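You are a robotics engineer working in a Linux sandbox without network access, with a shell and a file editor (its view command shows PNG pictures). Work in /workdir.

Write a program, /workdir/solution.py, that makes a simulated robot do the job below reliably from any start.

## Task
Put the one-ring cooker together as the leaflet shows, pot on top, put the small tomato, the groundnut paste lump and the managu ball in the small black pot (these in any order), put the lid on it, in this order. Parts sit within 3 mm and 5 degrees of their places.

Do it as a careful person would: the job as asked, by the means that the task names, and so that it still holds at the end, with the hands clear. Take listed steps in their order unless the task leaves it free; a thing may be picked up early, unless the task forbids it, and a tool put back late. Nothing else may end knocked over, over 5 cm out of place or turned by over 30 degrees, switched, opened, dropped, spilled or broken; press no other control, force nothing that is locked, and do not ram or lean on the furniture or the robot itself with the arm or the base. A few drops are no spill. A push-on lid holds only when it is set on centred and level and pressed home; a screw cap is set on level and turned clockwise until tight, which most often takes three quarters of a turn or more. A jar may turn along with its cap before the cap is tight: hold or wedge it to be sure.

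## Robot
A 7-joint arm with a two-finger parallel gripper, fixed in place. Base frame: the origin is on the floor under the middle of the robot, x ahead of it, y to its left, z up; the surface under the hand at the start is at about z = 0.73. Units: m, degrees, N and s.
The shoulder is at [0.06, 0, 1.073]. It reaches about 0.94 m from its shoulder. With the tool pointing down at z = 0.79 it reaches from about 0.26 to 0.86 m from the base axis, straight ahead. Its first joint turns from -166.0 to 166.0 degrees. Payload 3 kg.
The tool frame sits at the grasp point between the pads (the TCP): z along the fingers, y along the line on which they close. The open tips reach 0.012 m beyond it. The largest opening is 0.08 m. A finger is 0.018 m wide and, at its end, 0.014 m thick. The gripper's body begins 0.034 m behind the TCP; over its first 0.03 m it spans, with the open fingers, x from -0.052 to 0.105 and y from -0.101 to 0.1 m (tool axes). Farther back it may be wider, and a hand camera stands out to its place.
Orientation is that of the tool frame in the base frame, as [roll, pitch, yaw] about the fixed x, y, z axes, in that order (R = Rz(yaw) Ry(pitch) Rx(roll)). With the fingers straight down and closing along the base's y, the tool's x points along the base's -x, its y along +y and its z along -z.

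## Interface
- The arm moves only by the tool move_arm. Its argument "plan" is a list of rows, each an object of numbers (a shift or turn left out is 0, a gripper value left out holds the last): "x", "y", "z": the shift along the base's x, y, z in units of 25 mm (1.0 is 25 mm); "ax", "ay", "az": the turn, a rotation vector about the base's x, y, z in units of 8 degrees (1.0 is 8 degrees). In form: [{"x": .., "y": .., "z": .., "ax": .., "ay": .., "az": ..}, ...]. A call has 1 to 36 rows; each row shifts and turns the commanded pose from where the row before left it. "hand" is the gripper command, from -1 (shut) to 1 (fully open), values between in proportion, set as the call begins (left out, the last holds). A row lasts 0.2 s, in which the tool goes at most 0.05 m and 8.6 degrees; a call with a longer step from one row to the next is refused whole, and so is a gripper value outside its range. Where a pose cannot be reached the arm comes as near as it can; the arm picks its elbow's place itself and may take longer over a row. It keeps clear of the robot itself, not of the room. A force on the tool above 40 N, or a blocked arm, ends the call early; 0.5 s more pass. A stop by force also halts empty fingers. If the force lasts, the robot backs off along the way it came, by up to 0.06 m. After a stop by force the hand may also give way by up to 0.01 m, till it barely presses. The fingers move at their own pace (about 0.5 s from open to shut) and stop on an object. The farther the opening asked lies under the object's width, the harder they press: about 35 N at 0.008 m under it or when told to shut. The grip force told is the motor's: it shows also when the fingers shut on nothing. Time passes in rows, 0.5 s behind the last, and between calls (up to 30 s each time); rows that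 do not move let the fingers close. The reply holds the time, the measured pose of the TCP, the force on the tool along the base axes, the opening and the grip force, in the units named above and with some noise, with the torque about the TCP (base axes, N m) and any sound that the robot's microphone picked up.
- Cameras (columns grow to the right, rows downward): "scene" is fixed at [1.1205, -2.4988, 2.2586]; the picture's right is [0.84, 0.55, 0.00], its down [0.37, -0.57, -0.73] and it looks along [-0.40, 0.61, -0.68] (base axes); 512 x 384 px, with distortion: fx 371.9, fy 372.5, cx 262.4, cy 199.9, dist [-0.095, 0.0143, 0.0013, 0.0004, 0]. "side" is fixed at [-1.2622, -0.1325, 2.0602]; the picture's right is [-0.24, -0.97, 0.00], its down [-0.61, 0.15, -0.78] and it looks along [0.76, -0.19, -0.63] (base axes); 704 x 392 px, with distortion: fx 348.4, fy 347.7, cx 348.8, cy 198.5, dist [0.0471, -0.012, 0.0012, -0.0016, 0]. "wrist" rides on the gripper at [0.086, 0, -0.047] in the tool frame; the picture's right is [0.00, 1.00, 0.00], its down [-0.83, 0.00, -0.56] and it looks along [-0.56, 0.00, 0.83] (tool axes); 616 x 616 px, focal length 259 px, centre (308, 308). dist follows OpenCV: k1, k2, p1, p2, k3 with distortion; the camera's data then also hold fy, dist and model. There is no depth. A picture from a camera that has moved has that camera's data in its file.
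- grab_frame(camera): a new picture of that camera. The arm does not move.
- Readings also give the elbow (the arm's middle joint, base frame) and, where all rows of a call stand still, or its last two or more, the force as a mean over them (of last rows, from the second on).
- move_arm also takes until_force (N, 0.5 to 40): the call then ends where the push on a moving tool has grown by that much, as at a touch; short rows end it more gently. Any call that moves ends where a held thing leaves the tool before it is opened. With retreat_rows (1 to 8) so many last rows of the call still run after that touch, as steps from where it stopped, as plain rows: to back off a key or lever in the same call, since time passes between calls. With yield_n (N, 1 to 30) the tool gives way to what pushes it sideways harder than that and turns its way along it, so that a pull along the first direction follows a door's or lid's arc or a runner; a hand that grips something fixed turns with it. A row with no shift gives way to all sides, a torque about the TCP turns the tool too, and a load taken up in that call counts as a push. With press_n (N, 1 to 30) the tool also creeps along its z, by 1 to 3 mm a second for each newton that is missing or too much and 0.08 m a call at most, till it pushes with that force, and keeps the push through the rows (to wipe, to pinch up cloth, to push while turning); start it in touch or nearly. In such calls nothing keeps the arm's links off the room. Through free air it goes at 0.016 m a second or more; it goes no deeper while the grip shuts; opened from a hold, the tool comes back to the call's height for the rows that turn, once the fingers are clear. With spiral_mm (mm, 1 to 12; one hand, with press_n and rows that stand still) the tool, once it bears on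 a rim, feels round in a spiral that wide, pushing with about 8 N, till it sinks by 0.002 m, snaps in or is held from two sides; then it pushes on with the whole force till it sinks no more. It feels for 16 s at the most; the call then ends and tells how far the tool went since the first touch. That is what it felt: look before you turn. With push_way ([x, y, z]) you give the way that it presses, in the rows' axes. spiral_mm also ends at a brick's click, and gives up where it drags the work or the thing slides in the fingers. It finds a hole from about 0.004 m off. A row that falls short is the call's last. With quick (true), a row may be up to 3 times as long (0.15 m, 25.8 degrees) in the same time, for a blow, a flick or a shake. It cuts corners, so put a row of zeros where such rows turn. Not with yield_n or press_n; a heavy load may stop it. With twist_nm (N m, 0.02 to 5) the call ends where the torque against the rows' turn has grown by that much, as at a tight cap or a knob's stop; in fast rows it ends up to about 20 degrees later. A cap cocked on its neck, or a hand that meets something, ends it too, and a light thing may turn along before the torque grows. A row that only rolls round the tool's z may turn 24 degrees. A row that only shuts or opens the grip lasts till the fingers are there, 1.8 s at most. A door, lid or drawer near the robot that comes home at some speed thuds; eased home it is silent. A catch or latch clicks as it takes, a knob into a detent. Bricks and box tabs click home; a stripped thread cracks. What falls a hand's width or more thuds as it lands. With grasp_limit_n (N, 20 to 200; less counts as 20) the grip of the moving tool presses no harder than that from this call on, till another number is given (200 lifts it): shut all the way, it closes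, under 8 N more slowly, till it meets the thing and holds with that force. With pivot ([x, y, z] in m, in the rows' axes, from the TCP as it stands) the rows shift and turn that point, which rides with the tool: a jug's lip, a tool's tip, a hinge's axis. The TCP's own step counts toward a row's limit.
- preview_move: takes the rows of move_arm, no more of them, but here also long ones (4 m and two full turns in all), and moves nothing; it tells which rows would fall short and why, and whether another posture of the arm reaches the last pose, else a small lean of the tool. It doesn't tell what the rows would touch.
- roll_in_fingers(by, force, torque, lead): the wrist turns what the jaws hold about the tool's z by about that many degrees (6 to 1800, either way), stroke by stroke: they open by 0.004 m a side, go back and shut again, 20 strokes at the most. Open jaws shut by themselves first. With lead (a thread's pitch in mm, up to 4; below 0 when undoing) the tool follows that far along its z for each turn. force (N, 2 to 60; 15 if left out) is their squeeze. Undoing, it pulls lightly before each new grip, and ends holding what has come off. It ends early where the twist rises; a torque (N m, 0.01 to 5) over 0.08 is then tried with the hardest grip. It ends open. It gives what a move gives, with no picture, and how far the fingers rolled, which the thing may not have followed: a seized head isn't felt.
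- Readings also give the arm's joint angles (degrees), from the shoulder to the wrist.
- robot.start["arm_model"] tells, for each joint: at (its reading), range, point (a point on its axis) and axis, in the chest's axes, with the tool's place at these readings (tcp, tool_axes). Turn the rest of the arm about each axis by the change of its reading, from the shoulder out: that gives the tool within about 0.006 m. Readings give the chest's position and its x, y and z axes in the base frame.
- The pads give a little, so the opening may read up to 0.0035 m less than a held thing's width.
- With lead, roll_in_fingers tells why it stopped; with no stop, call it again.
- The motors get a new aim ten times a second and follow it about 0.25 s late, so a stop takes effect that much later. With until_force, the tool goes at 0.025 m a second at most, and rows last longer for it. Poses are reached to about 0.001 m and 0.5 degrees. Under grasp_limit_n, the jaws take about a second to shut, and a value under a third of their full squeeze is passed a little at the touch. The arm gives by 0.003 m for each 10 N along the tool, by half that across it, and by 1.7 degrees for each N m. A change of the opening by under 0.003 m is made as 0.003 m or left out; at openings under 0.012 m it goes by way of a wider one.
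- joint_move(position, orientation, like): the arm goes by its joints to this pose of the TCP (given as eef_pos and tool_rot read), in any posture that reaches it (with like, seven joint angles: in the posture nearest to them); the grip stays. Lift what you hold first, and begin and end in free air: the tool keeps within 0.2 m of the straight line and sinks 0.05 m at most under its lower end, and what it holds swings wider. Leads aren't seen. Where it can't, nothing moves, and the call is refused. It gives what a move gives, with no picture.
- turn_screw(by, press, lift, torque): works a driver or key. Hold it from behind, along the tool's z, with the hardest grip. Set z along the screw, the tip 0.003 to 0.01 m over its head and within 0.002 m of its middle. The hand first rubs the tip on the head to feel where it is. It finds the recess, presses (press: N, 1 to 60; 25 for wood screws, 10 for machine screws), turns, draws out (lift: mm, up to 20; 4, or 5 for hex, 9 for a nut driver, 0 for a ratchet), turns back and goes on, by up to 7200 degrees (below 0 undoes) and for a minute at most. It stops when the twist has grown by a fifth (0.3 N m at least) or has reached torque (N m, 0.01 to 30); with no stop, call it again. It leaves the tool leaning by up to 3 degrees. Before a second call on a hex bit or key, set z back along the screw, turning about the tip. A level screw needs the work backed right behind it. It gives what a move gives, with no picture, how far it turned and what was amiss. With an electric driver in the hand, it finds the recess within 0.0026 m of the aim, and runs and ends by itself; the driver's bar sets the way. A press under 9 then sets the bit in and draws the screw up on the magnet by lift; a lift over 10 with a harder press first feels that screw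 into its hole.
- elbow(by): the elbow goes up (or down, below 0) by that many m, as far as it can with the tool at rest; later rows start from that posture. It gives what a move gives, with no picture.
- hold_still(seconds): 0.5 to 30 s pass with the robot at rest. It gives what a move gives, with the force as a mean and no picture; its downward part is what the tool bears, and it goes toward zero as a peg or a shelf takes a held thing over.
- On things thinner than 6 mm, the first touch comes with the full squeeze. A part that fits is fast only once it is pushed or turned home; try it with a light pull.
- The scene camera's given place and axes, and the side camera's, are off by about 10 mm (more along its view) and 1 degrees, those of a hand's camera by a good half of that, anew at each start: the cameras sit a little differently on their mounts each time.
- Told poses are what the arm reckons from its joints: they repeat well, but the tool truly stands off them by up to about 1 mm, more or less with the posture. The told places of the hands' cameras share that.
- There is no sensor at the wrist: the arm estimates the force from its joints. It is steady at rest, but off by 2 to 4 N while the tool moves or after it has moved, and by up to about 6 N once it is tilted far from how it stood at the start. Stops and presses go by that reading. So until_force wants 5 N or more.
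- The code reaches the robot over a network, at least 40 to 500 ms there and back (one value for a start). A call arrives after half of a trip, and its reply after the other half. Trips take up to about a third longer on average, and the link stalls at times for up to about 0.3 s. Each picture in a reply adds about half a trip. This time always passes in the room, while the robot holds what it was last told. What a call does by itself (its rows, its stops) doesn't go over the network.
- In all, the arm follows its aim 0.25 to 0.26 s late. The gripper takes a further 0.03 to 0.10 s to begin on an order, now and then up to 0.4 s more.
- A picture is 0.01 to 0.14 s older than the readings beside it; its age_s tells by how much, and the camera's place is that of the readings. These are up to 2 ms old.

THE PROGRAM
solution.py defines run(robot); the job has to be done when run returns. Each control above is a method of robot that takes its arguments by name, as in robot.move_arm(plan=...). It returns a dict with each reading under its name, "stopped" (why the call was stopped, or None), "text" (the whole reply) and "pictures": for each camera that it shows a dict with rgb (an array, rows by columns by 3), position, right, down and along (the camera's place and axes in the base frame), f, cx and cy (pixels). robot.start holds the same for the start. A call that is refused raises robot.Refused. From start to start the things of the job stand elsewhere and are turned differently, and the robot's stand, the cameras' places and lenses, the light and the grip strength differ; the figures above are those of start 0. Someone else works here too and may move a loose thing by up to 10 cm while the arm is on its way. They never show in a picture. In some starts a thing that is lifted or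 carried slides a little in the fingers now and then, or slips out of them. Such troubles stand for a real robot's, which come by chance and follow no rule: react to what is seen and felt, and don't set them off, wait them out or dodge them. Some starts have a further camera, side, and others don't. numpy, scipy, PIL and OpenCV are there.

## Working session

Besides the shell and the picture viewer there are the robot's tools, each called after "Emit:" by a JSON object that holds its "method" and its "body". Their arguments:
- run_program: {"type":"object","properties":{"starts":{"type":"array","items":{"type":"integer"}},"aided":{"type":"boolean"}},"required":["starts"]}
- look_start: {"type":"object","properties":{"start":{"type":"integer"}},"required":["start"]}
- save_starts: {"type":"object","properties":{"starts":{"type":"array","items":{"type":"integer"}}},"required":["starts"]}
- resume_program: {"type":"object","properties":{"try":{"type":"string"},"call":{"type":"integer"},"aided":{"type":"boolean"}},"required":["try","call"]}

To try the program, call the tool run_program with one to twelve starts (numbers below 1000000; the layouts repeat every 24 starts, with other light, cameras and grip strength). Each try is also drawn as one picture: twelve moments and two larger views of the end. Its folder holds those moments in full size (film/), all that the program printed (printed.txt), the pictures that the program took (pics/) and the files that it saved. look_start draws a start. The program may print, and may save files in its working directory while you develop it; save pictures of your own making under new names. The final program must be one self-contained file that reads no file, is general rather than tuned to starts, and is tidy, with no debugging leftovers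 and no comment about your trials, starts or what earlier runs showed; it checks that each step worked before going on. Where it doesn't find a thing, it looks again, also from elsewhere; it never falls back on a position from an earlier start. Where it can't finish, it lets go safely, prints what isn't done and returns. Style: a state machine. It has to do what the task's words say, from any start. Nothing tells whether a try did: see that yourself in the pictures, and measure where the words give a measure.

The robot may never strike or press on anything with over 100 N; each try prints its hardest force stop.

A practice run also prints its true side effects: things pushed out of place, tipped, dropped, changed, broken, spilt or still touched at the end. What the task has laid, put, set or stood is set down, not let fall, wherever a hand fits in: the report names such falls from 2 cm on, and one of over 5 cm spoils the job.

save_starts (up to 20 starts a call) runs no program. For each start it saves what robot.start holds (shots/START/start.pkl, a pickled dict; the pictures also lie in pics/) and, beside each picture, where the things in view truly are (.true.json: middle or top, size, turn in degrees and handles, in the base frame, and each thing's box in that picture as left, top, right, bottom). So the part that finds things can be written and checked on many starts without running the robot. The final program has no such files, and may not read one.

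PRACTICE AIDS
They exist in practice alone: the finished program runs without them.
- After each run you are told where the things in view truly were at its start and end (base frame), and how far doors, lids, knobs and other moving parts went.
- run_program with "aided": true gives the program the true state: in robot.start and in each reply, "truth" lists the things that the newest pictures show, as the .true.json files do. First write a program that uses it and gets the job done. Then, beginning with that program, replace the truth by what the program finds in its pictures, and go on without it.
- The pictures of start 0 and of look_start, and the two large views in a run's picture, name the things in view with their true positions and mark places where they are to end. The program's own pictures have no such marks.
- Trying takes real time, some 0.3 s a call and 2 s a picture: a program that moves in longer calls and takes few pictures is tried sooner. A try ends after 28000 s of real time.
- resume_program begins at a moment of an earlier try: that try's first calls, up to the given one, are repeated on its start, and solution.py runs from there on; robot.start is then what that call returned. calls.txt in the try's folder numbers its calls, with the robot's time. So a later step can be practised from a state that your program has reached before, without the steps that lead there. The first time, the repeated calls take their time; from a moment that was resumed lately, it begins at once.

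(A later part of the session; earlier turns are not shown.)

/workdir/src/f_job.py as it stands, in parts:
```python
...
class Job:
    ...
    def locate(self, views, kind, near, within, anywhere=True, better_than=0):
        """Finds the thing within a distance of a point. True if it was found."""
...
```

```bash
cd /workdir; cat src/d_plan.py
```

```text
# ------------------------------------------------------------------ room for the hand

class Clutter:
    """Whatever else stands on the table: the space that no picture has shown to be empty."""

    def __init__(self, centre):
        self.sheet = Sheet(centre, 0.7, 0.007)
        self.levels = TABLE + np.arange(0, 0.32, 0.012)
        self.filled = np.ones((self.sheet.size, self.sheet.size, len(self.levels)), bool)
        self.seen = np.zeros(self.filled.shape[:2], bool)

    def carve(self, view, poses):
        """Empties what lies in front of the bare table or above a large known thing in this picture."""
        floor = np.where(view.bare, 0, np.inf).astype(np.float32)
        for kind, pose in sorted(poses.items(), key=lambda item: item[1].p[2] + item[0].height):
            for corners in (pose(solid) for solid in kind.solids):
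                pixels = view.project(corners)
                if kind.radius > 0.05 and pixels.min() > -1e4:
                    hull, top = cv2.convexHull(np.int32(pixels)), corners[:, 2].max()
                    cv2.fillConvexPoly(floor, hull, top)
                    cv2.polylines(floor, [hull], True, top, 7)
        floor = cv2.dilate(np.where(view.clear > 0, floor, np.inf).astype(np.float32), np.ones((7, 7)))
        i, j, k = np.nonzero(self.filled)
        u, v = np.rint(view.project(np.c_[self.sheet.xy[i, j], self.levels[k]])).astype(int).T
        shown = (u >= 0) & (u < floor.shape[1]) & (v >= 0) & (v < floor.shape[0])
        i, j, k, u, v = (a[shown] for a in (i, j, k, u, v))
        self.filled[i, j, k] = self.levels[k] < floor[v, u]
        self.seen |= sample(view.clear, self.sheet.pixels(view, TABLE)) > 0.99

    def forget(self, poses):
        """Takes the known things, and the blind corners beside them, out of the clutter."""
        for kind, pose in poses.items():
            patch = np.zeros(self.filled.shape[:2], np.uint8)
            cv2.fillConvexPoly(patch, cv2.convexHull(self.sheet.index(pose(kind.points))[:, ::-1].astype(np.int32)), 1)
            near = cv2.distanceTransform(1 - patch, cv2.DIST_L2, 3) * self.sheet.cell < (0.05 if kind in FOODS else 0.025)
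            self.filled &= ~(near[..., None] & (self.levels < pose.p[2] + kind.height + 0.04))

    def lean_leaflet(self, cooker):
        """Empties the space over the leaflet, which leans back behind the cooker."""
        x, y = ((self.sheet.xy - cooker.p[:2]) @ cooker.R[:2, :2]).transpose(2, 0, 1)
        foot = x[self.filled[..., 0] & (x > 0.11) & (abs(y) < 0.18)].min(initial=0.2)
        face = TABLE + 0.02 + LEAFLET_SLOPE * (x - foot)
        self.filled &= ~(((x >= foot) & (abs(y) < 0.28))[..., None] & (self.levels > face[..., None]))

    def table(self):
        """Which cells lie well within the table's edges."""
        table = np.zeros(self.seen.shape, np.uint8)
        bare = cv2.erode(np.uint8(~self.filled[..., 0]), np.ones((3, 3)))
        _, patches, stats, _ = cv2.connectedComponentsWithStats(bare)
        largest = patches == 1 + stats[1:, cv2.CC_STAT_AREA].argmax()
        cv2.fillConvexPoly(table, cv2.convexHull(cv2.findNonZero(np.uint8(largest))), 1)
        return cv2.erode(table & self.seen, np.ones((13, 13)))

    def heights(self):
        """The top of the clutter that stands on the table, for each cell."""
        stack = np.cumprod(self.filled, axis=2).sum(2) * self.table()
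        return np.where(stack > 0, self.levels[stack.astype(int) - 1] + 0.006, 0)


def lattice(xs, ys, z, pitch=0.01):
    return np.array(list(product(*(np.linspace(a, b, int((b - a) / pitch) + 2) for a, b in (xs, ys)), [z])))


HAND_BODY = np.vstack([lattice((-0.022, 0.022), (-0.101, 0.101), -0.034),
                       lattice((0.022, 0.105), (-0.045, 0.045), -0.034),
                       *[lattice((x, x), (-0.101, 0.101), z) for x, z in ((0.034, -0.045), (-0.034, -0.045))],
                       *[lattice((x, x), (-0.101, 0.101), z) for x in (-0.034, 0.034) for z in (-0.075, -0.1)],
                       lattice((-0.052, -0.052), (-0.06, 0.06), -0.055), lattice((0.11, 0.11), (-0.045, 0.045), -0.08),
                       lathe((0.055, -0.11), (0.06, -0.14), (0.06, -0.17), count=16)])
ARM_BALL = lathe((0.018, -0.059), (0.044, -0.044), (0.062, 0), count=10)
FULL_STRETCH = 0.717


def finger_points(opening):
    one = np.vstack([lattice((-0.009, 0.009), (opening / 2, opening / 2 + thick), z, 0.005)
                     for thick, z in ((0.013, 0.012), (0.016, -0.005), (0.022, -0.02), (0.028, -0.034))])
    return np.vstack([one, one * [1, -1, 1]])


def flange_of(tool):
    return tool.p - 0.207 * tool.R[:, 2]


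def wrist_of(tool, forearm):
    """The point in which the wrist's axes cross, for a direction of the forearm."""
    return flange_of(tool) - 0.088 * across(forearm, tool.R[:, 2])


def stretch(tool):
    """How near to the shoulder the wrist can be."""
    return np.linalg.norm(wrist_of(tool, flange_of(tool) - SHOULDER) - SHOULDER)


def posture(tool, lean):
    """The wrist and the forearm's direction, with the elbow leaning by an angle to the right of the top."""
    forearm = flange_of(tool) - SHOULDER
    for _ in range(3):
        wrist = wrist_of(tool, forearm)
        span = np.linalg.norm(wrist - SHOULDER)
        line = (wrist - SHOULDER) / span
        bend = np.arccos(min(1, (span ** 2 + 0.393 ** 2 - 0.327 ** 2) / (2 * span * 0.393))) + 0.212
        forearm = np.cos(bend) * line - np.sin(bend) * turn(lean * line) @ across(UP, line)
    return wrist, forearm


def swivel(tool, elbow):
    """The angle by which the elbow leans to the right of the top of its circle."""
    lean = 0
    for _ in range(3):
        line = posture(tool, lean)[0] - SHOULDER
        top, out = across(UP, line), across(elbow - SHOULDER, line)
        lean = np.degrees(np.arctan2(np.cross(top, out) @ line / np.linalg.norm(line), top @ out))
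    return lean


def last_joint(tool):
    """How far the last joint stands from the middle of its range, and the lean of the elbow that keeps it within."""
    spun = wrap(azimuth(tool.p) + 45 - Pose(tool.p, tool.R @ FINGERS_DOWN).yaw)
    for lean in -np.sign(spun) * np.arange(0, 61, 15):
        x, y, along = posture(tool, lean)[1] @ tool.R
        straight = along > 0.98 and not lean  # then the forearm shares the turn
        if straight or abs(spun + wrap(np.degrees(np.arctan2(y, -x)) + 45 - spun)) < 163:
            return abs(spun), lean
    return np.inf, 0


def spin_and_lean(tool):
    """The tool's spin, counted within the last joint's range, and its lean in its own axes."""
    swing = Rotation.align_vectors([tool.R[:, 2]], [-UP])[0].as_matrix()
    middle = azimuth(tool.p) + 45
    spin = middle + wrap(Pose(tool.p, swing.T @ tool.R @ FINGERS_DOWN).yaw - middle)
    return spin, Rotation.from_matrix(hand_pose(tool.p, spin).R.T @ tool.R).as_rotvec(degrees=True)


def course(tool):
    """A pose as azimuth, radius, height, spin, pitch and roll: what changes evenly on a move."""
    spin, (roll, pitch, _) = spin_and_lean(tool)
    return np.array([azimuth(tool.p), gap(tool.p, SHOULDER), tool.p[2], spin, pitch, roll])


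def between(start, end, shares):
    """Poses on the way from one to another, on an arc round the shoulder and drawn in where out of reach."""
    a, b, path = course(start), course(end), []
    for share in shares:
        heading, radius, z, *angles = a + share * (b - a)
        excess = stretch(hand_pose(polar(heading, radius, z), *angles)) - FULL_STRETCH - 0.001
        path.append(hand_pose(polar(heading, radius - 1.1 * max(0, excess), z), *angles))
    return path


def arm_points(tool, leans):
    """Points on the underside of the hand's body, the wrist and the forearm, which bulges to the left."""
    middles = [flange_of(tool)]
    for lean in leans:
        wrist, forearm = posture(tool, lean)
        left = np.cross(across(forearm, tool.R[:, 2]), tool.R[:, 2])
        middles += [wrist + aside * left - back * forearm
                    for aside, back in ((0, 0), (0.045, 0), (0.09, 0), (0.06, 0.1), (0.02, 0.2))]
    return np.vstack([tool(HAND_BODY), *(middle + ARM_BALL for middle in middles)])


class Terrain:
    """The height of everything on the table, swollen by a few margins."""
    MARGINS = (0.003, 0.006, 0.012, 0.021)

    def __init__(self, clutter, poses):
        self.sheet = Sheet(clutter.sheet.xy.mean((0, 1)), 0.7, 0.003)
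        cells = tuple(clutter.sheet.index(self.sheet.xy).transpose(2, 0, 1))
        height = np.float32(clutter.heights()[cells])
        for kind, pose in poses.items():
            for corners in (pose(solid) for solid in kind.solids):
                layer = np.zeros_like(height)
                cv2.fillConvexPoly(layer, cv2.convexHull(self.sheet.index(corners)[:, ::-1].astype(np.int32)),
                                   corners[:, 2].max())
                if kind is POT:
                    layer[np.linalg.norm(self.sheet.xy - pose.p[:2], axis=2) < POT_MOUTH] = pose.p[2] + POT_FLOOR
                if kind in FOODS:
                    out = np.linalg.norm(self.sheet.xy - pose.p[:2], axis=2) / kind.radius
                    layer -= kind.height / 2 * (1 - np.sqrt(1 - np.minimum(out, 1) ** 2))
                np.maximum(height, layer, out=height)
        self.bare = np.uint8(height == 0) & clutter.table()[cells]
        sizes = [2 * round(margin / self.sheet.cell) + 1 for margin in self.MARGINS]
        self.swollen = np.array([cv2.dilate(height, cv2.getStructuringElement(cv2.MORPH_ELLIPSE, (size, size))) + margin
                                 for size, margin in zip(sizes, self.MARGINS)])

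    def shortfall(self, points):
        """How far the points would have to rise to keep each margin."""
        i, j = self.sheet.index(points).T
        return (self.swollen[:, i, j] - points[:, 2]).max(1)

    def clearings(self, near):
        """The roomiest places of bare table that are handy to the arm and to a point: [(cost, point)]."""
        room = cv2.distanceTransform(self.bare, cv2.DIST_L2, 3)[::8, ::8] * self.sheet.cell
        points = [np.r_[xy, TABLE] for xy in self.sheet.xy[::8, ::8][room > 0.055]]
        costs = [60 * max(0, 0.09 - space) + 3 * gap(point, near) + 30 * max(0, abs(gap(point, SHOULDER) - 0.62) - 0.16)
                 for point, space in zip(points, room[room > 0.055])]
        return [(costs[k], points[k]) for k in np.argsort(costs)[:40]]

    def cost(self, tool, opening):
        """How awkward a pose of the hand is; infinite where it is out of reach or touches something."""
        reach = max(stretch(tool), stretch(tool.raised(0.08)))
        if reach > FULL_STRETCH or tool(HAND_BODY)[:, 2].min() < TABLE + 0.009:
            return np.inf
        twist, lean = last_joint(tool)
        body, tips = self.shortfall(arm_points(tool, [lean])) > 0, self.shortfall(tool(finger_points(opening))) > 0
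        if twist > 158 or body[0] or tips[0]:
            return np.inf
        strain = max(0, reach - 0.695) * 60 + max(0, twist - 125) * 0.05 + abs(lean) * 0.02
        return body @ (0, 3, 1.5, 0.7) + tips @ (0, 2, 1, 0.4) + strain


# ------------------------------------------------------------------ ways to hold the things

PITCHES = (-15, -8, 0, 8, 15, 22, 29, 36, 43)


@dataclass
class Grasp:
    """The hand's pose in a thing's frame.

    Once lifted, the thing sags by an angle about the tool's x; with `drag` it is only drawn that way over the table.
    """
    hand: Pose
    opening: float
    cost: float
    sag: float = 0
    drag: np.ndarray = None

    @property
    def grip(self):
        pivot = Pose(np.array([0, 0, -0.022]))
        return pivot @ Pose(np.zeros(3), turn([self.sag, 0, 0])) @ pivot.inverse() @ self.hand.inverse()


def pinches(contact, lowest, opening, spins, pitches, rolls=(0,)):
    """Grasps with the pads' lower middle on a point of the thing and their tips above `lowest`."""
    for spin, pitch, roll in product(spins, pitches, rolls):
        hand = hand_pose(contact, spin, pitch, roll) @ Pose(np.array([0, 0, -0.005]))
        hand = hand.raised(max(0, lowest - hand(finger_points(opening))[:, 2].min()))
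        yield Grasp(hand, opening, 0.025 * abs(pitch) + 0.5 * abs(roll))


def ways_to_hold():
    spins, pitches = range(0, 360, 10), PITCHES
    ways = {CROWN: [*pinches((0, 0, 0.0125), 0.007, 0.074, spins, pitches, (-3, 0, 3))],
            CAP: [*pinches((0, 0, 0.0105), 0.005, 0.072, spins, pitches, (-3, 0, 3))],
            LID: [*pinches((0, 0, 0.030), 0.0225, 0.052, spins, pitches)], SUPPORT: [], POT: []}
    for kind in FOODS:
        ways[kind] = [*pinches((0, 0, 0.0175), 0.004, 2 * kind.radius + 0.014, spins, pitches[:7])]
    for kind, middle in zip(UPTURNED, (0.0065, 0.004)):
        steep, flat = (pinches((0, 0, middle), 0.0015, 0.074, spins, each, (-3, 0, 3)) for each in ((43, 50), pitches[:7]))
        ways[kind] = [*steep, *(Grasp(way.hand, way.opening, way.cost + 8) for way in flat)]
    for side in range(0, 360, 90):
        ways[SUPPORT] += pinches(0.046 * unit(side) + 0.036 * UP, 0, 0.026, (side, side + 180), pitches[1:7])
    for side, camera in product([*range(40, 141, 10), *range(220, 321, 10)], (90, -90)):
        hand = hand_pose(POT_RIM * unit(side) + (POT_HEIGHT - 0.018) * UP, side + camera)
        ways[POT].append(Grasp(hand, 0.03, 0.015 * abs(wrap(side - camera / 90 * 50, 180)), 5.1 * np.sign(camera)))
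    return ways


def presses(kind):
    """Poses of the shut hand, in a round thing's frame, with the fingertips on its top: in the middle or on the near side."""
    spots = {CAP: [(0, 0.015), (0.008, 0.015)], LID: [(0, LID.height), (0.06, 0.014)]}.get(kind, [(0, kind.height)])
    for spin, pitch, roll in product(range(0, 360, 12), PITCHES, (0, 8, -8, 15, -15, 22, -22, 26, -26, 29, -29)):
        hand = hand_pose((0, 0, 0), spin, pitch, roll)
        tips = hand(finger_points(0))
        lowest = tips[tips[:, 2] < tips[:, 2].min() + 0.002].mean(0)
        if kind is CROWN:  # its top is a hollow, which the tips hook into
            lowest = np.r_[hand([0, 0, 0.012])[:2], tips[:, 2].min() + 0.007]
        pointing = unit(np.degrees(np.arctan2(hand.R[1, 2], hand.R[0, 2])))
        for off, height in spots:
            contact = height * UP - off * pointing
            yield Grasp(hand.moved(contact - lowest), 0, 0.02 * abs(pitch) + 0.06 * abs(roll) + 0.7 * (off > 0))


@dataclass
class Seat:
    """Where a part belongs: centred on its parents, so high above the first one's foot and so turned against it."""
    parents: tuple
    height: float
    yaw: float = 0
    period: float = 0


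SEATS = {CROWN: Seat((COOKER,), 0.062, 0, 15), CAP: Seat((CROWN,), 0.014), SUPPORT: Seat((COOKER,), DECK, 0, 90),
         POT: Seat((COOKER, SUPPORT), 0.104, 90, 180), LID: Seat((POT,), 0.072)}
HELD_WIDTH = {CROWN: 0.057, UPTURNED_CROWN: 0.057, CAP: 0.0545, UPTURNED_CAP: 0.0545,
              SUPPORT: 0.0055, POT: 0.005, LID: 0.031}
# For each food: an opening that clears it, the squeeze that holds it, and the most that it is to bear.
FOOD_HOLD = {TOMATO: (0.0504, 0.9, 7), MANAGU: (0.0554, 1.0, 7), PASTE: (0.051, 0.78, 2.3)}


def seat(kind, poses, yaw):
    """The pose in which a part belongs that is nearest to the given yaw."""
    place = SEATS[kind]
    base, middle = poses[place.parents[0]], np.mean([poses[parent].p for parent in place.parents], axis=0)
    if place.period:
        yaw += wrap(base.yaw + place.yaw - yaw, place.period)
    return level([*middle[:2], base.p[2] + place.height], yaw)


def release_opening(kind):
    return 2 * kind.radius + 0.006 if kind in FOODS else HELD_WIDTH[kind] + 0.015


def stands(kind, hand, near, terrain):
    """Poses of the hand that stand an upturned disc on its rim, with room ahead for it to topple: [(cost, pose)].

    If the hand holds it too upright for that, they lay it down where it can be taken better.
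    """
    steep, found = hand.tilt < 142, []
    for (cost, point), spin in product(terrain.clearings(near), range(0, 360, 20)):
        disc = level(point, spin)
        if steep:
            tool = hand_pose(point + 0.035 * unit(spin), spin, -30)
            disc = tool @ hand.inverse()
        tool = (disc @ hand).raised(TABLE - disc(kind.points)[:, 2].min())
        found.append((cost + terrain.cost(tool.raised(0.006), release_opening(kind)), tool))
    return found


def landings(kind, hand, poses, terrain):
    """Poses of the hand in which the thing it holds is at its place: [(cost, pose)]."""
    opening = release_opening(kind)
    if kind in UPTURNED:
        return stands(kind, hand, poses[kind].p, terrain)
    if kind not in FOODS:
        tools = [seat(kind, poses, yaw) @ hand for yaw in range(0, 360, SEATS[kind].period or 15)]
        return [(terrain.cost(tool, opening), tool) for tool in tools]
    pot, found = poses[POT], []
    others = [poses[other].p for other in FOODS if other is not kind and other in poses and in_pot(poses[other], pot)]
    for radius, side, lift in product((0.02, 0.031, 0.035), range(0, 360, 10), (0, 0.014)):
        point = pot.p + radius * unit(side) + (POT_HEIGHT - 0.0305 + lift) * UP
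        gaps = np.array([gap(point, other) for other in others])
        crowding = 1000 * np.maximum(0, 0.053 - gaps).sum() + 400 * abs(gaps - 0.056).sum() + 400 * (0.035 - radius)
        for spin in range(side, side + 360, 180 if radius > 0.03 else 90):
            tool = hand_pose(point, spin)
            found.append((crowding + 800 * lift + terrain.cost(tool, opening), tool))
    return found


def looking_at(point, distance, spin, pitch=0.0):
    """The pose of the hand that shows a point in the middle of the picture."""
    aim = hand_pose(point, spin, pitch)
    return aim @ Pose(-CAMERA - distance * np.array([-0.562, 0, 0.827]))
```

```bash
cd /workdir; grep -H "locate cooker True\|locate one-ring cooker True" runs/0{27,57,67,73}_start*/log.txt | cut -c1-220; echo; grep -c "locate.*cooker False" runs/0{57,67,73}_start*/log.txt | awk -F: '{s+=$2; n+=($2>0)} END{print s,n}'; cat src/b_models.py
```

```text
runs/027_start111/log.txt:   locate cooker True [0.7699, -0.0189, 0.73] y0.1 t0.0 0.65/137 c0.39 err[19.9, 1.1, 0.0] dy0.1 tt0
runs/027_start111/log.txt:   locate cooker True [0.7498, -0.0208, 0.73] y0.0 t0.0 1.00/127 c0.35 err[-0.2, -0.8, 0.0] dy0.0 tt0
runs/027_start112/log.txt:   locate cooker True [0.8012, -0.1679, 0.73] y-0.1 t0.0 0.87/93 c0.36 err[1.2, 2.1, 0.0] dy-0.1 tt0
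runs/027_start112/log.txt:   locate cooker True [0.7999, -0.1704, 0.73] y0.1 t0.0 0.97/89 c0.30 err[-0.1, -0.4, 0.0] dy0.1 tt0
runs/027_start118/log.txt:   locate cooker True [0.7497, -0.0164, 0.73] y0.1 t0.0 0.80/133 c0.55 err[-0.3, 3.6, -0.0] dy0.1 tt0
runs/027_start118/log.txt:   locate cooker True [0.7521, -0.0192, 0.73] y0.0 t0.0 0.92/136 c0.35 err[2.1, 0.8, 0.0] dy0.0 tt0
runs/057_start122/log.txt:   locate cooker True [0.7205, -0.0169, 0.73] y0.2 t0.0 0.75/149 c0.30 err[-29.5, 3.1, 0.0] dy0.2 tt0
runs/057_start122/log.txt:   locate cooker True [0.7524, -0.0199, 0.73] y0.1 t0.0 0.97/69 c0.30 err[2.4, 0.1, 0.0] dy0.1 tt0
runs/057_start124/log.txt:   locate cooker True [0.752, 0.0258, 0.73] y-0.9 t0.0 0.93/72 c0.71 err[2.0, -4.2, 0.0] dy-0.9 tt0
runs/057_start124/log.txt:   locate cooker True [0.7039, 0.0301, 0.73] y-0.1 t0.0 0.79/419 c0.69 err[-46.1, 0.1, -0.0] dy-0.1 tt0
runs/057_start124/log.txt:   locate cooker True [0.751, 0.0294, 0.73] y-0.0 t0.0 0.95/441 c0.77 err[1.0, -0.6, -0.0] dy-0.0 tt0
runs/073_start144/log.txt:   locate cooker True [0.6111, 0.5028, 0.73] y45.0 t0.0 0.60/121 c0.70 err[-4.3, -13.6, 0.0] dy-0.0 tt0
runs/073_start144/log.txt:   locate cooker True [0.6155, 0.5158, 0.73] y45.0 t0.0 0.99/346 c0.63 err[0.1, -0.6, -0.0] dy-0.0 tt0
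runs/073_start165/log.txt:   locate cooker True [0.7537, -0.1188, 0.73] y1.9 t0.0 0.55/99 c0.70 err[3.7, 1.1, 0.0] dy1.9 tt0
runs/073_start165/log.txt:   locate cooker True [0.7491, -0.1189, 0.73] y-0.1 t0.0 0.78/293 c0.57 err[-0.9, 1.1, 0.0] dy-0.1 tt0

84 31

# ------------------------------------------------------------------ what the things look like

# Colours beside the table's, as log(G/R), log(B/G), log(G): mean and spread.
PAINTS = {
    'table': ((-0.01, 0.01, 0.0), (0.04, 0.04, 0.35)),
    'steel': ((-0.17, 0.22, 0.1), (0.035, 0.045, 0.3)),
    'black': ((-0.12, 0.25, -1.15), (0.08, 0.13, 0.4)),
    'brown': ((-0.54, -0.13, -0.5), (0.08, 0.11, 0.3)),
    'white': ((-0.20, 0.11, 0.3), (0.035, 0.04, 0.3)),
    'red': ((-1.05, -0.23, -0.7), (0.22, 0.15, 0.3)),
    'leaf': ((-0.04, -0.12, -0.6), (0.06, 0.09, 0.25)),
    'tan': ((-0.38, -0.07, 0.08), (0.04, 0.05, 0.25)),
}

# Weights of R, G and B under which the inside of an outline is brighter than its outside.
BLUER, DULLER, DARKER, REDDER = (0, 0, 1), (0, 0, -1), (-1, -1, 0), (1, -1, 0)


def band(inner, outer):
    return lambda x, y: (np.hypot(x, y) >= inner) & (np.hypot(x, y) <= outer)


def frame(inner, outer):
    return lambda x, y: np.abs(np.maximum(abs(x), abs(y)) - (inner + outer) / 2) <= (outer - inner) / 2


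def bars(start, end, half_width, both=False):
    def along_x(x, y):
        return (abs(x) >= start) & (abs(x) <= end) & (abs(y) <= half_width)
    return lambda x, y: along_x(x, y) | (both & along_x(y, x))


@dataclass
class Edge:
    """A convex point cloud whose outline, moved out by `swell`, shows in a picture up to the height `below`."""
    cloud: np.ndarray
    contrast: tuple
    swell: float = 0.0
    below: float = 1.0


def holds(cloud, other):
    middle = (other.min(0) + other.max(0)) / 2
    return bool(np.all((middle > cloud.min(0) - 0.002) & (middle < cloud.max(0) + 0.002)))


class Kind:
    """A thing's model, with its origin in the middle of its foot.

    solids: convex point clouds that make up its body.
    edges: the outlines by which it is measured; it strays from them by about `roughness`.
    marks: (paint, height, region) as seen from above; 'ground' is whatever it rests on.
    period: the turn after which it looks the same; 0 for a round thing.
    """

    def __init__(self, name, solids, edges, marks, period=0, roughness=0.0003):
        self.name, self.solids, self.edges, self.marks = name, solids, edges, marks
        self.period, self.roughness = period, roughness
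        self.points = np.vstack(solids)
        self.height = self.points[:, 2].max()
        self.radius = np.hypot(*self.points[:, :2].T).max()
        self.faces = [np.unique(ConvexHull(s).equations.round(6), axis=0) for s in solids]
        self.apart = [[not (holds(s, e.cloud) or holds(e.cloud, s)) for s in solids] for e in edges]


def food(name, paint, contrast, width, height, roughness):
    marks = [(paint, 0.7 * height, band(0, 0.018)), ('ground', 0.5 * height, band(0.033, 0.042))]
    return Kind(name, [ball(width, height)], [Edge(ball(width, height), contrast)], marks, roughness=roughness)


BOARD, DECK, RING_TOP = 0.008, 0.058, 0.070
POT_RIM, POT_MOUTH, POT_HEIGHT, POT_FLOOR = 0.0773, 0.075, 0.078, 0.004
POT_HANDLE = ([(0.083, -0.0219, 0.066), (0.095, -0.0213, 0.0664)], [(0.103, -0.011, 0.0669), (0.103, 0.011, 0.0669)],
              [(0.095, 0.0213, 0.0664), (0.083, 0.0219, 0.066)])
LEAFLET_SLOPE = 2.2
LID_KNOB = lathe((0.0155, 0.031), (0.0155, 0.039))

COOKER = Kind(
    'cooker',
    solids=[box((-0.105, 0.105), (-0.105, 0.105), (0, DECK)),
            *around(4, box((0.083, 0.097), (-0.097, 0.097), (DECK, 0.064))),
            box((-0.135, -0.105), (-0.02, 0.02), (0.008, 0.048)),
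            lathe((0.029, DECK), (0.029, RING_TOP), count=16),
            box((0.036, 0.044), (-0.004, 0.004), (DECK, 0.079))],
    edges=[Edge(np.vstack([box((-0.105, 0.105), (-0.105, 0.105), (0.008, DECK), rounding=0.009),
                           *around(4, box((0.09, 0.097), (-0.085, 0.085), (0.06, 0.0635)))]), REDDER),
           Edge(ring(0.0292, RING_TOP), BLUER)],
    marks=[('brown', DECK, frame(0.088, 0.102)), ('ground', 0.03, frame(0.125, 0.145))], period=90)
CROWN = Kind(
    'burner crown',
    solids=[lathe((0.02, 0), (0.029, 0.008), (0.029, 0.021), count=16)],
    edges=[Edge(ring(0.0283, 0.021), BLUER), Edge(ring(0.0185, 0.021), DULLER)],
    marks=[('steel', 0.021, band(0, 0.027)), ('ground', 0.015, band(0.034, 0.044))], roughness=0.0009)
CAP = Kind(
    'burner cap',
    solids=[lathe((0.017, 0), (0.028, 0.006), (0.028, 0.015), count=16)],
    edges=[Edge(lathe((0.0278, 0.007), (0.0278, 0.0133)), DARKER)],
    marks=[('black', 0.014, band(0, 0.025)), ('ground', 0.01, band(0.033, 0.043))])
UPTURNED_CROWN = Kind(
    'upturned burner crown',
    solids=[lathe((0.029, 0), (0.029, 0.013), (0.02, 0.021), count=16)],
    edges=[Edge(lathe((0.0283, 0.006), (0.0283, 0.013)), BLUER)],
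    marks=[('steel', 0.015, band(0, 0.027)), ('ground', 0.01, band(0.034, 0.044))], roughness=0.0006)
UPTURNED_CAP = Kind(
    'upturned burner cap',
    solids=[lathe((0.028, 0), (0.028, 0.008), (0.017, 0.015), count=16)],
    edges=[Edge(lathe((0.0278, 0.0015), (0.0278, 0.0078)), DARKER)],
    marks=[('black', 0.008, band(0, 0.025)), ('ground', 0.005, band(0.033, 0.043))])
SUPPORT = Kind(
    'pan support',
    solids=around(4, box((0.079, 0.085), (-0.085, 0.085), (0, 0.006)),
                  box((0.034, 0.085), (-0.003, 0.003), (0.034, 0.046)),
                  box((0.079, 0.085), (-0.003, 0.003), (0.006, 0.034))),
    edges=[Edge(bar, DARKER) for bar in around(4, box((0.0785, 0.0848), (-0.085, 0.085), (0.0003, 0.006), 0.001),
                                               box((0.035, 0.0845), (-0.0025, 0.0025), (0.0345, 0.0455), 0.001))],
    marks=[('black', 0.004, frame(0.079, 0.085)), ('black', 0.042, bars(0.038, 0.08, 0.003, both=True)),
           ('ground', 0.004, frame(0.05, 0.07))], period=90)
POT = Kind(
    'pot',
    solids=[lathe((0.075, 0), (0.079, POT_HEIGHT), count=24),
            *around(2, box((0.078, 0.107), (-0.026, 0.026), (0.06, 0.072)))],
    edges=[Edge(ring(0.0755, 0.0776, 96), DULLER),
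           Edge(lathe((0.0716, 0.0005), (0.0746, 0.008), (0.08, POT_HEIGHT)), DARKER, below=0.066),
           *[Edge(wire, DARKER, swell=0.0042) for wire in around(2, *POT_HANDLE)]],
    marks=[('black', POT_HEIGHT, band(0, 0.072)), ('ground', POT_HEIGHT, band(0.085, 0.097)),
           ('black', 0.068, bars(0.099, 0.107, 0.02))], period=180)
LID = Kind(
    'lid',
    solids=[lathe((0.072, 0), (0.081, 0.007), (0.081, 0.01), (0.016, 0.022), count=24), LID_KNOB[::3]],
    edges=[Edge(ring(0.0812, 0.0088), BLUER), Edge(LID_KNOB, DARKER)],
    marks=[('steel', 0.012, band(0.045, 0.076)), ('black', 0.039, band(0, 0.012)),
           ('ground', 0.009, band(0.086, 0.098))])
TOMATO = food('tomato', 'red', REDDER, 0.049, 0.039, 0.001)
PASTE = food('groundnut paste', 'tan', (1, 0, -1), 0.048, 0.0335, 0.0012)
MANAGU = food('managu ball', 'leaf', (0, 0.6, -1), 0.051, 0.0365, 0.0016)
FOODS = (MANAGU, TOMATO, PASTE)
JOB = (CROWN, CAP, SUPPORT, POT, *FOODS, LID)
UPTURNED = (UPTURNED_CROWN, UPTURNED_CAP)
OTHER_SIDE = {CROWN: UPTURNED_CROWN, UPTURNED_CROWN: CROWN, CAP: UPTURNED_CAP, UPTURNED_CAP: CAP}
```

```bash
cd /workdir; cat src/a_geometry.py src/c_vision.py
```

```text
"""Builds the one-ring cooker as its leaflet shows, fills the pot and puts the lid on.

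Things are found in the wrist camera's pictures by their colours, and measured by fitting the
outlines of simple models. A state machine takes them one by one: locate, plan, approach, grasp,
carry, set down, verify. Units: m, N and degrees.
"""
from collections import Counter
from dataclasses import dataclass, field
from enum import Enum, auto
from functools import cached_property
from itertools import product

import cv2
import numpy as np
from scipy.spatial import ConvexHull
from scipy.spatial.transform import Rotation

TABLE = 0.73
SHOULDER = np.array([0.06, 0.0, 1.073])
CAMERA = np.array([0.0858, 0.0, -0.047])
UP = np.array([0.0, 0.0, 1.0])
FINGERS_DOWN = np.diag([-1.0, 1.0, -1.0])


# ------------------------------------------------------------------ geometry

def unit(angle):
    return np.array([np.cos(np.radians(angle)), np.sin(np.radians(angle)), 0.0])


def wrap(angle, period=360.0):
    return (angle + period / 2) % period - period / 2


def turn(vector):
    return Rotation.from_rotvec(vector, degrees=True).as_matrix()


def across(vector, axis):
    """The direction of the part of a vector that is square to an axis."""
    rest = vector - vector @ axis / (axis @ axis) * axis
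    return rest / np.linalg.norm(rest)


def azimuth(point):
    return np.degrees(np.arctan2(point[1] - SHOULDER[1], point[0] - SHOULDER[0]))


def polar(angle, radius, z):
    return np.array([*(SHOULDER + radius * unit(angle))[:2], z])


def gap(a, b):
    return np.linalg.norm(a[:2] - b[:2])


@dataclass
class Pose:
    p: np.ndarray
    R: np.ndarray = field(default_factory=lambda: np.eye(3))

    def __matmul__(self, other):
        return Pose(self(other.p), self.R @ other.R)

    def __call__(self, points):
        return np.asarray(points) @ self.R.T + self.p

    def inverse(self):
        back = np.linalg.inv(self.R)
        return Pose(-back @ self.p, back)

    def moved(self, shift):
        return Pose(self.p + shift, self.R)

    def raised(self, height):
        return self.moved(height * UP)

    def angle_to(self, other):
        return np.degrees(Rotation.from_matrix(other.R @ self.R.T).magnitude())

    @property
    def yaw(self):
        return np.degrees(np.arctan2(self.R[1, 0] - self.R[0, 1], self.R[0, 0] + self.R[1, 1]))

    @property
    def tilt(self):
        return np.degrees(np.arccos(np.clip(self.R[2, 2], -1, 1)))


def level(point, yaw=0.0):
    return Pose(np.array(point, float), turn(yaw * UP))


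def hand_pose(point, spin, pitch=0.0, roll=0.0):
    """The tool spun about the vertical, pitched (camera up) and rolled over one finger."""
    return Pose(np.array(point, float), turn(spin * UP) @ FINGERS_DOWN @ turn([roll, pitch, 0]))


def ring(radius, z, count=48):
    angles = np.arange(count) * 2 * np.pi / count
    return np.c_[radius * np.cos(angles), radius * np.sin(angles), np.full(count, z)]


def lathe(*profile, count=48):
    return np.vstack([ring(radius, z, count) for radius, z in profile])


def box(xs, ys, zs, rounding=0.0):
    corners = np.array(list(product(xs, ys, zs)), float)
    if not rounding:
        return corners
    signs = np.sign(corners - corners.mean(0))
    ways = np.array([w for w in product((0, 0.5, 1), repeat=3) if max(w) == 1])
    ways /= np.linalg.norm(ways, axis=1, keepdims=True)
    return (corners[:, None] + signs[:, None] * rounding * (ways - 1)).reshape(-1, 3)


def ball(width, height):
    """A ball that has sagged a little: its lower half is fuller than its upper."""
    angles = np.radians(np.arange(-75, 76, 15))
    power = np.where(angles < 0, 0.6, 1)
    rise = np.sign(angles) * abs(np.sin(angles)) ** power
    return lathe(*zip(width / 2 * np.cos(angles) ** power, height / 2 * (1 + rise)), count=24)


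def around(count, *clouds):
    return [cloud @ turn(360 / count * k * UP).T for k in range(count) for cloud in clouds]


# ------------------------------------------------------------------ pictures

def fingers(opening):
    """The two fingers as point clouds in the tool frame."""
    y = opening / 2
    one = np.vstack([box((-0.009, 0.009), (y, y + 0.012), (-0.01, 0.011)),
                     box((-0.011, 0.011), (y + 0.004, y + 0.026), (-0.04, -0.034))])
    return [one, one * [1, -1, 1]]


def camera_pose(picture):
    u, _, v = np.linalg.svd(np.array([picture[k] for k in ('right', 'down', 'along')]).T)
    return Pose(np.array(picture['position'], float), u @ v)


class Lens:
    """What all pictures share: the camera's true pose in its told frame, and the table's colour."""

    def __init__(self):
        self.mount = Pose(np.zeros(3))
        self.calibrated = False
        self.table = None


class View:
    """One picture of the wrist camera."""

    def __init__(self, picture, tool, opening, lens):
        self.told = camera_pose(picture)
        self.tool, self.opening, self.lens, self.f = tool, opening, lens, picture['f']
        self.centre = np.array([picture['cx'], picture['cy']]) - 0.5
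        self.rgb = np.asarray(picture['rgb'], np.float32)
        self.mask_hand()

    @property
    def camera(self):
        return self.told @ self.lens.mount

    def project(self, points):
        q = self.camera.inverse()(points)
        return np.where(q[..., 2:] > 0.01, q[..., :2] / np.maximum(q[..., 2:], 0.01) * self.f + self.centre, -1e4)

    def mask_hand(self):
        hand = np.zeros(self.rgb.shape[:2], np.uint8)
        for part in (*fingers(self.opening), box((-0.03, 0.022), (-0.1, 0.1), (-0.036, -0.035))):
            cv2.fillConvexPoly(hand, cv2.convexHull(np.int32(self.project(self.tool(part)))), 1)
        size = 11 if self.lens.calibrated else 55
        self.clear = 1 - np.float32(cv2.dilate(hand, np.ones((size, size), np.uint8)))

    @cached_property
    def colour(self):
        r, g, b = cv2.split(np.log(cv2.GaussianBlur(self.rgb, (0, 0), 0.7) + 4))
        return np.dstack([g - r, b - g, g])

    @cached_property
    def paints(self):
        """For every pixel, how likely each paint is."""
        colour = self.colour - np.float32(self.lens.table)
        odds = {paint: (1 + np.square((colour - np.float32(mean)) / np.float32(spread)).sum(2) / 8) ** -5
                for paint, (mean, spread) in PAINTS.items()}
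        total = sum(odds.values()) + 0.004
        return {paint: value / total for paint, value in odds.items()}

    @cached_property
    def bare(self):
        """Where the bare table shows: green, smooth and wide, unlike a steel rod that mirrors it."""
        fine, coarse = (cv2.GaussianBlur(self.colour[..., 2], (0, 0), blur) for blur in (1, 2.5))
        green = self.paints['table'] + self.paints['leaf'] > 0.4
        smooth = abs(fine - coarse) < 0.03
        fringe = cv2.dilate(np.uint8(~green), np.ones((11, 11))) > 0
        return cv2.morphologyEx(np.uint8(green & (smooth | fringe)), cv2.MORPH_OPEN, np.ones((9, 9))) > 0


def sample(image, pixels, method=cv2.INTER_LINEAR):
    """The image at a grid of pixels; 0 outside it."""
    return cv2.remap(image, np.float32(pixels), None, method)


def hidden(eye, points, pose, faces, margin=0.0015):
    """Which points a convex solid covers as seen from the eye."""
    into = pose.inverse()
    start = into(eye)
    outside = faces[:, :3] @ start + faces[:, 3] - margin
    rate = (into(points) - start) @ faces[:, :3].T
    when = -outside / np.where(abs(rate) < 1e-9, 1e-9, rate)
    return np.where(rate < 0, when, 0).max(1) < np.where(rate >= 0, when, 1).min(1).clip(max=1)


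def through_mouth(eye, points, pot):
    """Which points inside the pot show through its mouth."""
    start, ends = pot.inverse()(eye), pot.inverse()(points)
    crossing = start + (ends - start) * (POT_HEIGHT - start[2]) / (ends[:, 2:] - start[2])
    return np.hypot(*crossing[:, :2].T) < POT_MOUTH - 0.003


def in_pot(pose, pot):
    return gap(pose.p, pot.p) < 0.065 and pot.p[2] - 0.01 < pose.p[2] < pot.p[2] + 0.045


def outline(view, cloud, swell):
    """Points along a convex cloud's outline, with their pixels and outward normals."""
    corners = view.project(cloud)
    if corners.min() <= -1e4:
        return np.zeros((0, 3)), np.zeros((0, 2)), np.zeros((0, 2))
    first = cv2.convexHull(np.float32(corners), returnPoints=False)[:, 0]
    second = np.roll(first, -1)
    sides = corners[second] - corners[first]
    lengths = np.linalg.norm(sides, axis=1)
    ends = np.cumsum(lengths)
    walk = np.arange(1, ends[-1], np.clip(0.002 * view.f / np.linalg.norm(cloud - view.camera.p, axis=1).min(), 2.5, 6))
    k = np.searchsorted(ends, walk)
    share = ((ends[k] - walk) / lengths[k])[:, None]
    points = cloud[first[k]] * share + cloud[second[k]] * (1 - share)
    outward = np.cross(cloud[second[k]] - cloud[first[k]], points - view.camera.p)
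    points += swell * outward / np.linalg.norm(outward, axis=1, keepdims=True)
    return points, view.project(points), sides[k, ::-1] * [1, -1] / lengths[k, None]


def find_edges(view, pixels, normals, contrast, span):
    """How far along each normal, within `span` pixels, the edge lies (nan where there is none)."""
    steps = np.arange(-np.ceil(span) - 2.5, np.ceil(span) + 2.6, 0.5)
    across = pixels[:, None] + steps[None, :, None] * normals[:, None]
    sideways = normals[:, None, ::-1] * [1, -1]
    colours = np.mean([sample(view.rgb, across + k * sideways, cv2.INTER_CUBIC) for k in (-1, 0, 1)], axis=0)
    profile = colours @ np.float32(contrast / np.linalg.norm(contrast))
    drop = (profile[:, :-8] + profile[:, 2:-6] - profile[:, 6:-2] - profile[:, 8:]) / 2
    before, slope, after = (profile[:, k:k - 8] - profile[:, k + 2:k - 6] for k in (2, 3, 4))
    peaks, steps = (slope >= before) & (slope >= after) & (slope > 2) & (drop > 6), steps[4:-4]
    best = (peaks * np.sqrt(abs(slope)) / (1 + (steps / span) ** 2)).argmax(1)
    a, b, c = (values[np.arange(len(best)), best] for values in (before, slope, after))
    return np.where(peaks.any(1), steps[best] + 0.25 * (a - c) / np.minimum(a - 2 * b + c, -1e-6), np.nan)


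def trace(view, kind, poses, reach):
    """Pairs the visible outline of a thing with edges in the picture, up to `reach` away.

    Returns the outline's points, pixel normals, edge offsets and the pixels per metre there.
    """
    pose, eye, found = poses[kind], view.camera.p, [np.zeros((0, 7))]
    for edge, apart in zip(kind.edges, kind.apart):
        points, pixels, normals = outline(view, pose(edge.cloud), edge.swell)
        if not len(points):
            continue
        seen = (sample(view.clear, pixels[None])[0] > 0.99) & (abs(pixels - view.centre) < view.centre - 6).all(1)
        seen &= pose.inverse()(points)[:, 2] < edge.below
        for other, there in poses.items():
            rays = points - eye
            miss = np.linalg.norm(np.cross(rays, there.p - eye), axis=1) / np.linalg.norm(rays, axis=1)
            for k, faces in enumerate(other.faces):
                near = seen & (miss < np.hypot(other.radius, other.height) + 0.002)
                if near.any() and (other is not kind or apart[k]):
                    inside = other is POT and kind in FOODS and in_pot(pose, there)
                    seen[near] = through_mouth(eye, points[near], there) if inside else ~hidden(eye, points[near], there, faces)
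        if seen.sum() > 3:
            points, pixels, normals = points[seen], pixels[seen], normals[seen]
            scale = view.f / ((points - eye) @ view.camera.R[:, 2])
            span = np.clip(max(reach, 3 * kind.roughness) * np.median(scale), 1.5, 30)
            offsets = find_edges(view, pixels, normals, edge.contrast, span)
            found.append(np.c_[points, normals, offsets, scale])
    found = np.vstack(found)
    return found[:, :3], found[:, 3:5], found[:, 5], found[:, 6]


NO_TURN = (1e-3, 1e-3, 1e-3)


@dataclass
class Leeway:
    """How far a pose may be off, along and about the axes of `about` (the thing's own if left out)."""
    shifts: tuple = (0.01, 0.01, 1e-5)
    turns: tuple = NO_TURN
    about: Pose = None

    @property
    def stiffness(self):
        return np.array([*self.shifts, *np.radians(self.turns)]) ** -2.0


def resting(kind):
    return Leeway(turns=(1e-3, 1e-3, 5 if kind.period else 1e-3))


def askew(kind):
    return Leeway((0.01, 0.01, 0.01), (10, 10, 5 if kind.period else 1e-3))


def agreement(views, kind, poses):
    """The share of a thing's visible outline that lies on an edge, and how many points were tried."""
    traces = [trace(view, kind, poses, 0.001) for view in views]
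    hits = np.concatenate([abs(offsets) < 2 * np.hypot(0.4, kind.roughness * scale) for _, _, offsets, scale in traces])
    return hits.sum() / max(len(hits), 25), len(hits)


def paint_share(views, kind, pose):
    """How much of the thing's main paint shows where it is taken to be."""
    paint, height, region = kind.marks[0]
    patch = Sheet((0, 0), kind.radius, 0.002).xy.reshape(-1, 2)
    patch = patch[region(*patch.T)]
    points, amount, shown = pose(np.c_[patch, np.full(len(patch), height)]), 0, 1e-6
    for view in views:
        pixels = view.project(points)[None]
        amount += (sample(view.paints[paint], pixels) * sample(view.clear, pixels)).sum()
        shown += sample(view.clear, pixels).sum()
    return amount / shown


def fit(views, poses, free, reach, calibrate=False):
    """The poses after the things in `free` (kind: leeway) are moved until their outlines lie on the edges.

    `reach` is how far off they may be. With `calibrate`, the camera's mount is fitted as well.
    """
    poses, lens = dict(poses), views[0].lens
    frames = {kind: leeway.about or poses[kind] for kind, leeway in free.items()}
    mount = Leeway((0.01,) * 3, (1,) * 3) if calibrate else Leeway((1e-7,) * 3)
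    stiffness = np.concatenate([leeway.stiffness for leeway in (*free.values(), mount)])
    total = np.zeros(len(stiffness))
    for span in (reach, reach, reach / 2, max(reach / 4, 0.001), 0.001, 0.001):
        table = []
        for (n, kind), view in product(enumerate(free), views):
            points, normals, offsets, scale = trace(view, kind, poses, span)
            q = view.camera.inverse()(points)
            slope = np.c_[normals, -(normals * q[:, :2]).sum(1) / q[:, 2]] * scale[:, None]
            pull = slope @ view.camera.R.T @ frames[kind].R
            rows = np.zeros((len(points), len(total)))
            rows[:, 6 * n:6 * n + 6] = np.c_[pull, np.cross(frames[kind].inverse()(points), pull)]
            rows[:, -6:] = -np.c_[slope, np.cross(q, slope)]
            table.append(np.c_[rows, offsets, np.hypot(0.4, kind.roughness * scale), span * scale / 4])
        table = np.vstack(table)
        table = table[np.isfinite(table[:, -3])]
        rows, (offsets, noise, spread) = table[:, :-3], table[:, -3:].T
        step = np.zeros(len(total))
        for soften in (3, 2, 1, 1, 1):
            misfit = (offsets - rows @ step) / np.maximum(noise, soften * spread)
            weighted = rows.T * 0.2 / (noise * (1 + misfit ** 2)) ** 2
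            step = np.linalg.solve(weighted @ rows + np.diag(stiffness), weighted @ offsets - stiffness * total)
        total += step
        changes = [Pose(change[:3], turn(np.degrees(change[3:]))) for change in step.reshape(-1, 6)]
        for kind, change in zip(free, changes):
            poses[kind] = frames[kind] @ change @ frames[kind].inverse() @ poses[kind]
            frames[kind] = frames[kind] @ change
        if calibrate:
            lens.mount = lens.mount @ changes[-1]
    return poses


def best_fit(views, poses, kind, guesses):
    """Fits a thing from each guess (pose, leeway, reach, doubt): the share of its outline and the pose of the best."""
    found = []
    for pose, leeway, reach, doubt in guesses:
        fitted = fit(views, poses | {kind: pose}, {kind: leeway}, reach)
        if reach > 0.006:
            fitted = fit(views, fitted, {kind: leeway}, 0.003)
        share = agreement(views, kind, fitted)[0]
        found.append((share - doubt, share, fitted[kind]))
    return max(found, key=lambda option: option[0])[1:]


def by_its_teeth(view, crown):
    """The crown's pose, turned about its axis so that its x lies in a gap between two teeth."""
    angles = np.linspace(0, 2 * np.pi, 480, endpoint=False)
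    pixels = view.project(crown(ring(0.0283, CROWN.height, len(angles))))[None]
    light = sample(view.rgb[..., 2], pixels)[0]
    ripple = (light - np.roll(light, 10)) * sample(view.clear, pixels)[0]
    teeth = np.degrees(np.angle(ripple @ np.exp(24j * angles))) / 24
    return crown @ level(np.zeros(3), wrap(teeth + 7.5, 15))


class Sheet:
    """A square grid over the table."""

    def __init__(self, centre, half, cell):
        self.cell, self.size = cell, 2 * int(half / cell) + 1
        self.corner = np.array(centre[:2]) - self.size // 2 * cell
        self.xy = self.corner + cell * np.indices((self.size, self.size)).transpose(1, 2, 0)

    def index(self, points):
        return np.clip(np.rint((points[..., :2] - self.corner) / self.cell).astype(int), 0, self.size - 1)

    def pixels(self, view, z):
        return view.project(np.dstack([self.xy, np.full(self.xy.shape[:2], z)]))

    def painted(self, views, paints, z):
        """How likely one of the paints is at the height z of each cell, and whether the cell was seen."""
        amount = weight = 0
        for view in views:
            pixels = self.pixels(view, z)
            rise = view.camera.p[2] - z
            steepness = rise / np.hypot(np.linalg.norm(self.xy - view.camera.p[:2], axis=2), rise)
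            trust = sample(view.clear, pixels) * steepness ** 4 * (steepness > 0.4)
            amount = amount + trust * sample(sum(view.paints[paint] for paint in paints), pixels)
            weight = weight + trust
        return np.float32(amount / np.maximum(weight, 1e-6)), np.float32(weight > 1e-3)


def spot(views, kind, near, within, rest, ground):
    """The places that look most like the thing resting at a height on some ground: [(likeness, pose)]."""
    cell = 0.004 if kind.period else 0.003
    sheet, patch = Sheet(near, within + kind.radius + 0.025, cell), Sheet((0, 0), kind.radius + 0.025, cell)
    layers = [sheet.painted(views, ground if paint == 'ground' else [paint], rest + z) for paint, z, _ in kind.marks]
    yaws = np.arange(0, kind.period or 1, 4)
    scores = np.ones((len(yaws), sheet.size, sheet.size))
    for score, yaw in zip(scores, yaws):
        x, y = (patch.xy @ turn(yaw * UP)[:2, :2]).transpose(2, 0, 1)
        for (amount, seen), (_, _, region) in zip(layers, kind.marks):
            stencil = np.float32(region(x, y) / region(x, y).sum())
            hit, shown = (cv2.filter2D(a, -1, stencil, borderType=cv2.BORDER_CONSTANT) for a in (amount * seen, seen))
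            score *= hit / np.maximum(shown, 0.6)
    best, found = scores.max(0) * (np.linalg.norm(sheet.xy - near[:2], axis=2) < within), []
    for _ in range(3):
        at = np.unravel_index(best.argmax(), best.shape)
        found.append((best[at], level([*sheet.xy[at], rest], yaws[scores[:, at[0], at[1]].argmax()])))
        best[np.linalg.norm(sheet.xy - sheet.xy[at], axis=2) < 0.045] = 0
    return found


def has_bore(views, kind, pose):
    """Whether a disc has a dark hole in its middle, as the mill's burrs have."""
    top, depths = pose([0, 0, kind.height]), []
    patch = Sheet(top, 0.012, 0.001)
    middle = np.linalg.norm(patch.xy - top[:2], axis=2) < 0.007
    for view in views:
        pixels, ray = patch.pixels(view, top[2]), view.camera.p - top
        if sample(view.clear, pixels).min() > 0.99 and ray[2] > 0.7 * np.linalg.norm(ray):
            light = sample(view.colour[..., 2], pixels)
            depths.append(np.median(light[~middle]) - light[middle].min())
    return bool(depths) and np.median(depths) > 0.3


def shows_spigot(views, kind, pose):
    """Whether the cap's spigot stands out of its upper face, as it does when the cap is upside down."""
    height, steps = 0.0145 if kind in UPTURNED else 0.02, []
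    for view in views:
        pixels = view.project(pose(np.array([ring(radius, height) for radius in (0.012, 0.015, 0.0185)])))
        if sample(view.clear, pixels).min() > 0.99:
            inner, edge, outer = sample(view.colour[..., 2], pixels).mean(1)
            steps.append(edge - outer - 1.17 * max(0, inner - edge))
    return bool(steps) and np.mean(steps) > 0.08


def table_colour(views):
    """The colour of the table top: what is green beside the hand's grey. None if too little of it shows."""
    colours = np.vstack([view.colour[::4, ::4].reshape(-1, 3) for view in views])
    grey = np.median(np.vstack([view.colour[-40:-10, 100:-100].reshape(-1, 3) for view in views]), axis=0)
    tint = colours - grey
    green = colours[(tint[:, 0] > 0.11) & (tint[:, 1] < 0) & (tint[:, 2] > -1.3)]
    return np.median(green, axis=0) if len(green) > 1500 else None
```

```bash
cd /workdir; cat > dev/t_meas.py <<'E'
import glob,re,collections,numpy as np,sys
d=collections.defaultdict(list)
for f in sorted(glob.glob('/workdir/runs/0[567][37]_start*/log.txt')):
    buf=[]
    for l in open(f):
        m=re.match(r'\s+measure (.*?) \[.*? (\d\.\d\d)/(\d+) ',l)
        if m: buf.append((m[1],float(m[2]),int(m[3])))
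        m=re.match(r'== (\w+) (.*?) ->',l)
        if m:
            for k,s,n in buf: d[m[1],m[2],k].append((s,n,f[14:26]))
            buf=[]
for k,v in sorted(d.items()):
    s=np.array([x[0] for x in v]); n=np.array([x[1] for x in v])
    low=[(x[0],x[1],x[2]) for x in v if x[0]<0.4 and x[1]>50]
    print(k,len(v),'share p5/50 %.2f %.2f'%(np.percentile(s,5),np.median(s)),'n p5/50',int(np.percentile(n,5)),int(np.median(n)),len(low),sorted(low)[:3])
E
python3 dev/t_meas.py
```

```text
('line_up', 'burner cap', 'burner crown') 44 share p5/50 0.26 0.94 n p5/50 16 99 2 [(0.25, 110, '067_start143'), (0.3, 107, '067_start143')]
('line_up', 'burner crown', 'cooker') 69 share p5/50 0.85 0.98 n p5/50 272 323 0 []
('line_up', 'groundnut paste', 'cooker') 38 share p5/50 0.00 0.00 n p5/50 0 0 0 []
('line_up', 'groundnut paste', 'pot') 38 share p5/50 0.75 1.00 n p5/50 143 202 0 []
('line_up', 'lid', 'pot') 40 share p5/50 0.00 0.77 n p5/50 0 55 3 [(0.1, 167, '057_start122'), (0.1, 174, '057_start122'), (0.1, 177, '057_start122')]
('line_up', 'managu ball', 'cooker') 60 share p5/50 0.00 0.70 n p5/50 0 61 0 []
('line_up', 'managu ball', 'pot') 60 share p5/50 0.66 0.84 n p5/50 171 208 0 []
('line_up', 'pan support', 'cooker') 39 share p5/50 0.61 0.99 n p5/50 256 273 1 [(0.25, 257, '073_start165')]
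('line_up', 'pot', 'cooker') 67 share p5/50 0.70 0.94 n p5/50 122 168 0 []
('line_up', 'pot', 'pan support') 67 share p5/50 0.00 0.60 n p5/50 0 88 2 [(0.29, 51, '057_start120'), (0.33, 55, '057_start125')]
('line_up', 'tomato', 'cooker') 50 share p5/50 0.00 0.68 n p5/50 0 116 0 []
('line_up', 'tomato', 'pot') 50 share p5/50 0.73 0.83 n p5/50 162 198 0 []
('verify', 'burner cap', 'burner crown') 34 share p5/50 0.00 0.00 n p5/50 0 0 0 []
('verify', 'burner crown', 'cooker') 36 share p5/50 0.85 0.96 n p5/50 669 706 0 []
('verify', 'groundnut paste', 'cooker') 33 share p5/50 0.98 1.00 n p5/50 55 64 0 []
('verify', 'groundnut paste', 'pot') 33 share p5/50 0.99 1.00 n p5/50 302 316 0 []
('verify', 'lid', 'pot') 34 share p5/50 0.59 0.68 n p5/50 172 195 0 []
('verify', 'managu ball', 'cooker') 33 share p5/50 0.97 1.00 n p5/50 54 63 0 []
('verify', 'managu ball', 'pot') 33 share p5/50 0.99 1.00 n p5/50 299 315 0 []
('verify', 'pan support', 'cooker') 34 share p5/50 0.72 0.86 n p5/50 540 559 0 []
('verify', 'pot', 'cooker') 33 share p5/50 0.75 0.93 n p5/50 230 278 0 []
('verify', 'pot', 'pan support') 33 share p5/50 0.48 0.78 n p5/50 78 109 0 []
('verify', 'tomato', 'cooker') 33 share p5/50 0.95 1.00 n p5/50 57 65 0 []
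('verify', 'tomato', 'pot') 33 share p5/50 0.98 1.00 n p5/50 301 314 0 []
```

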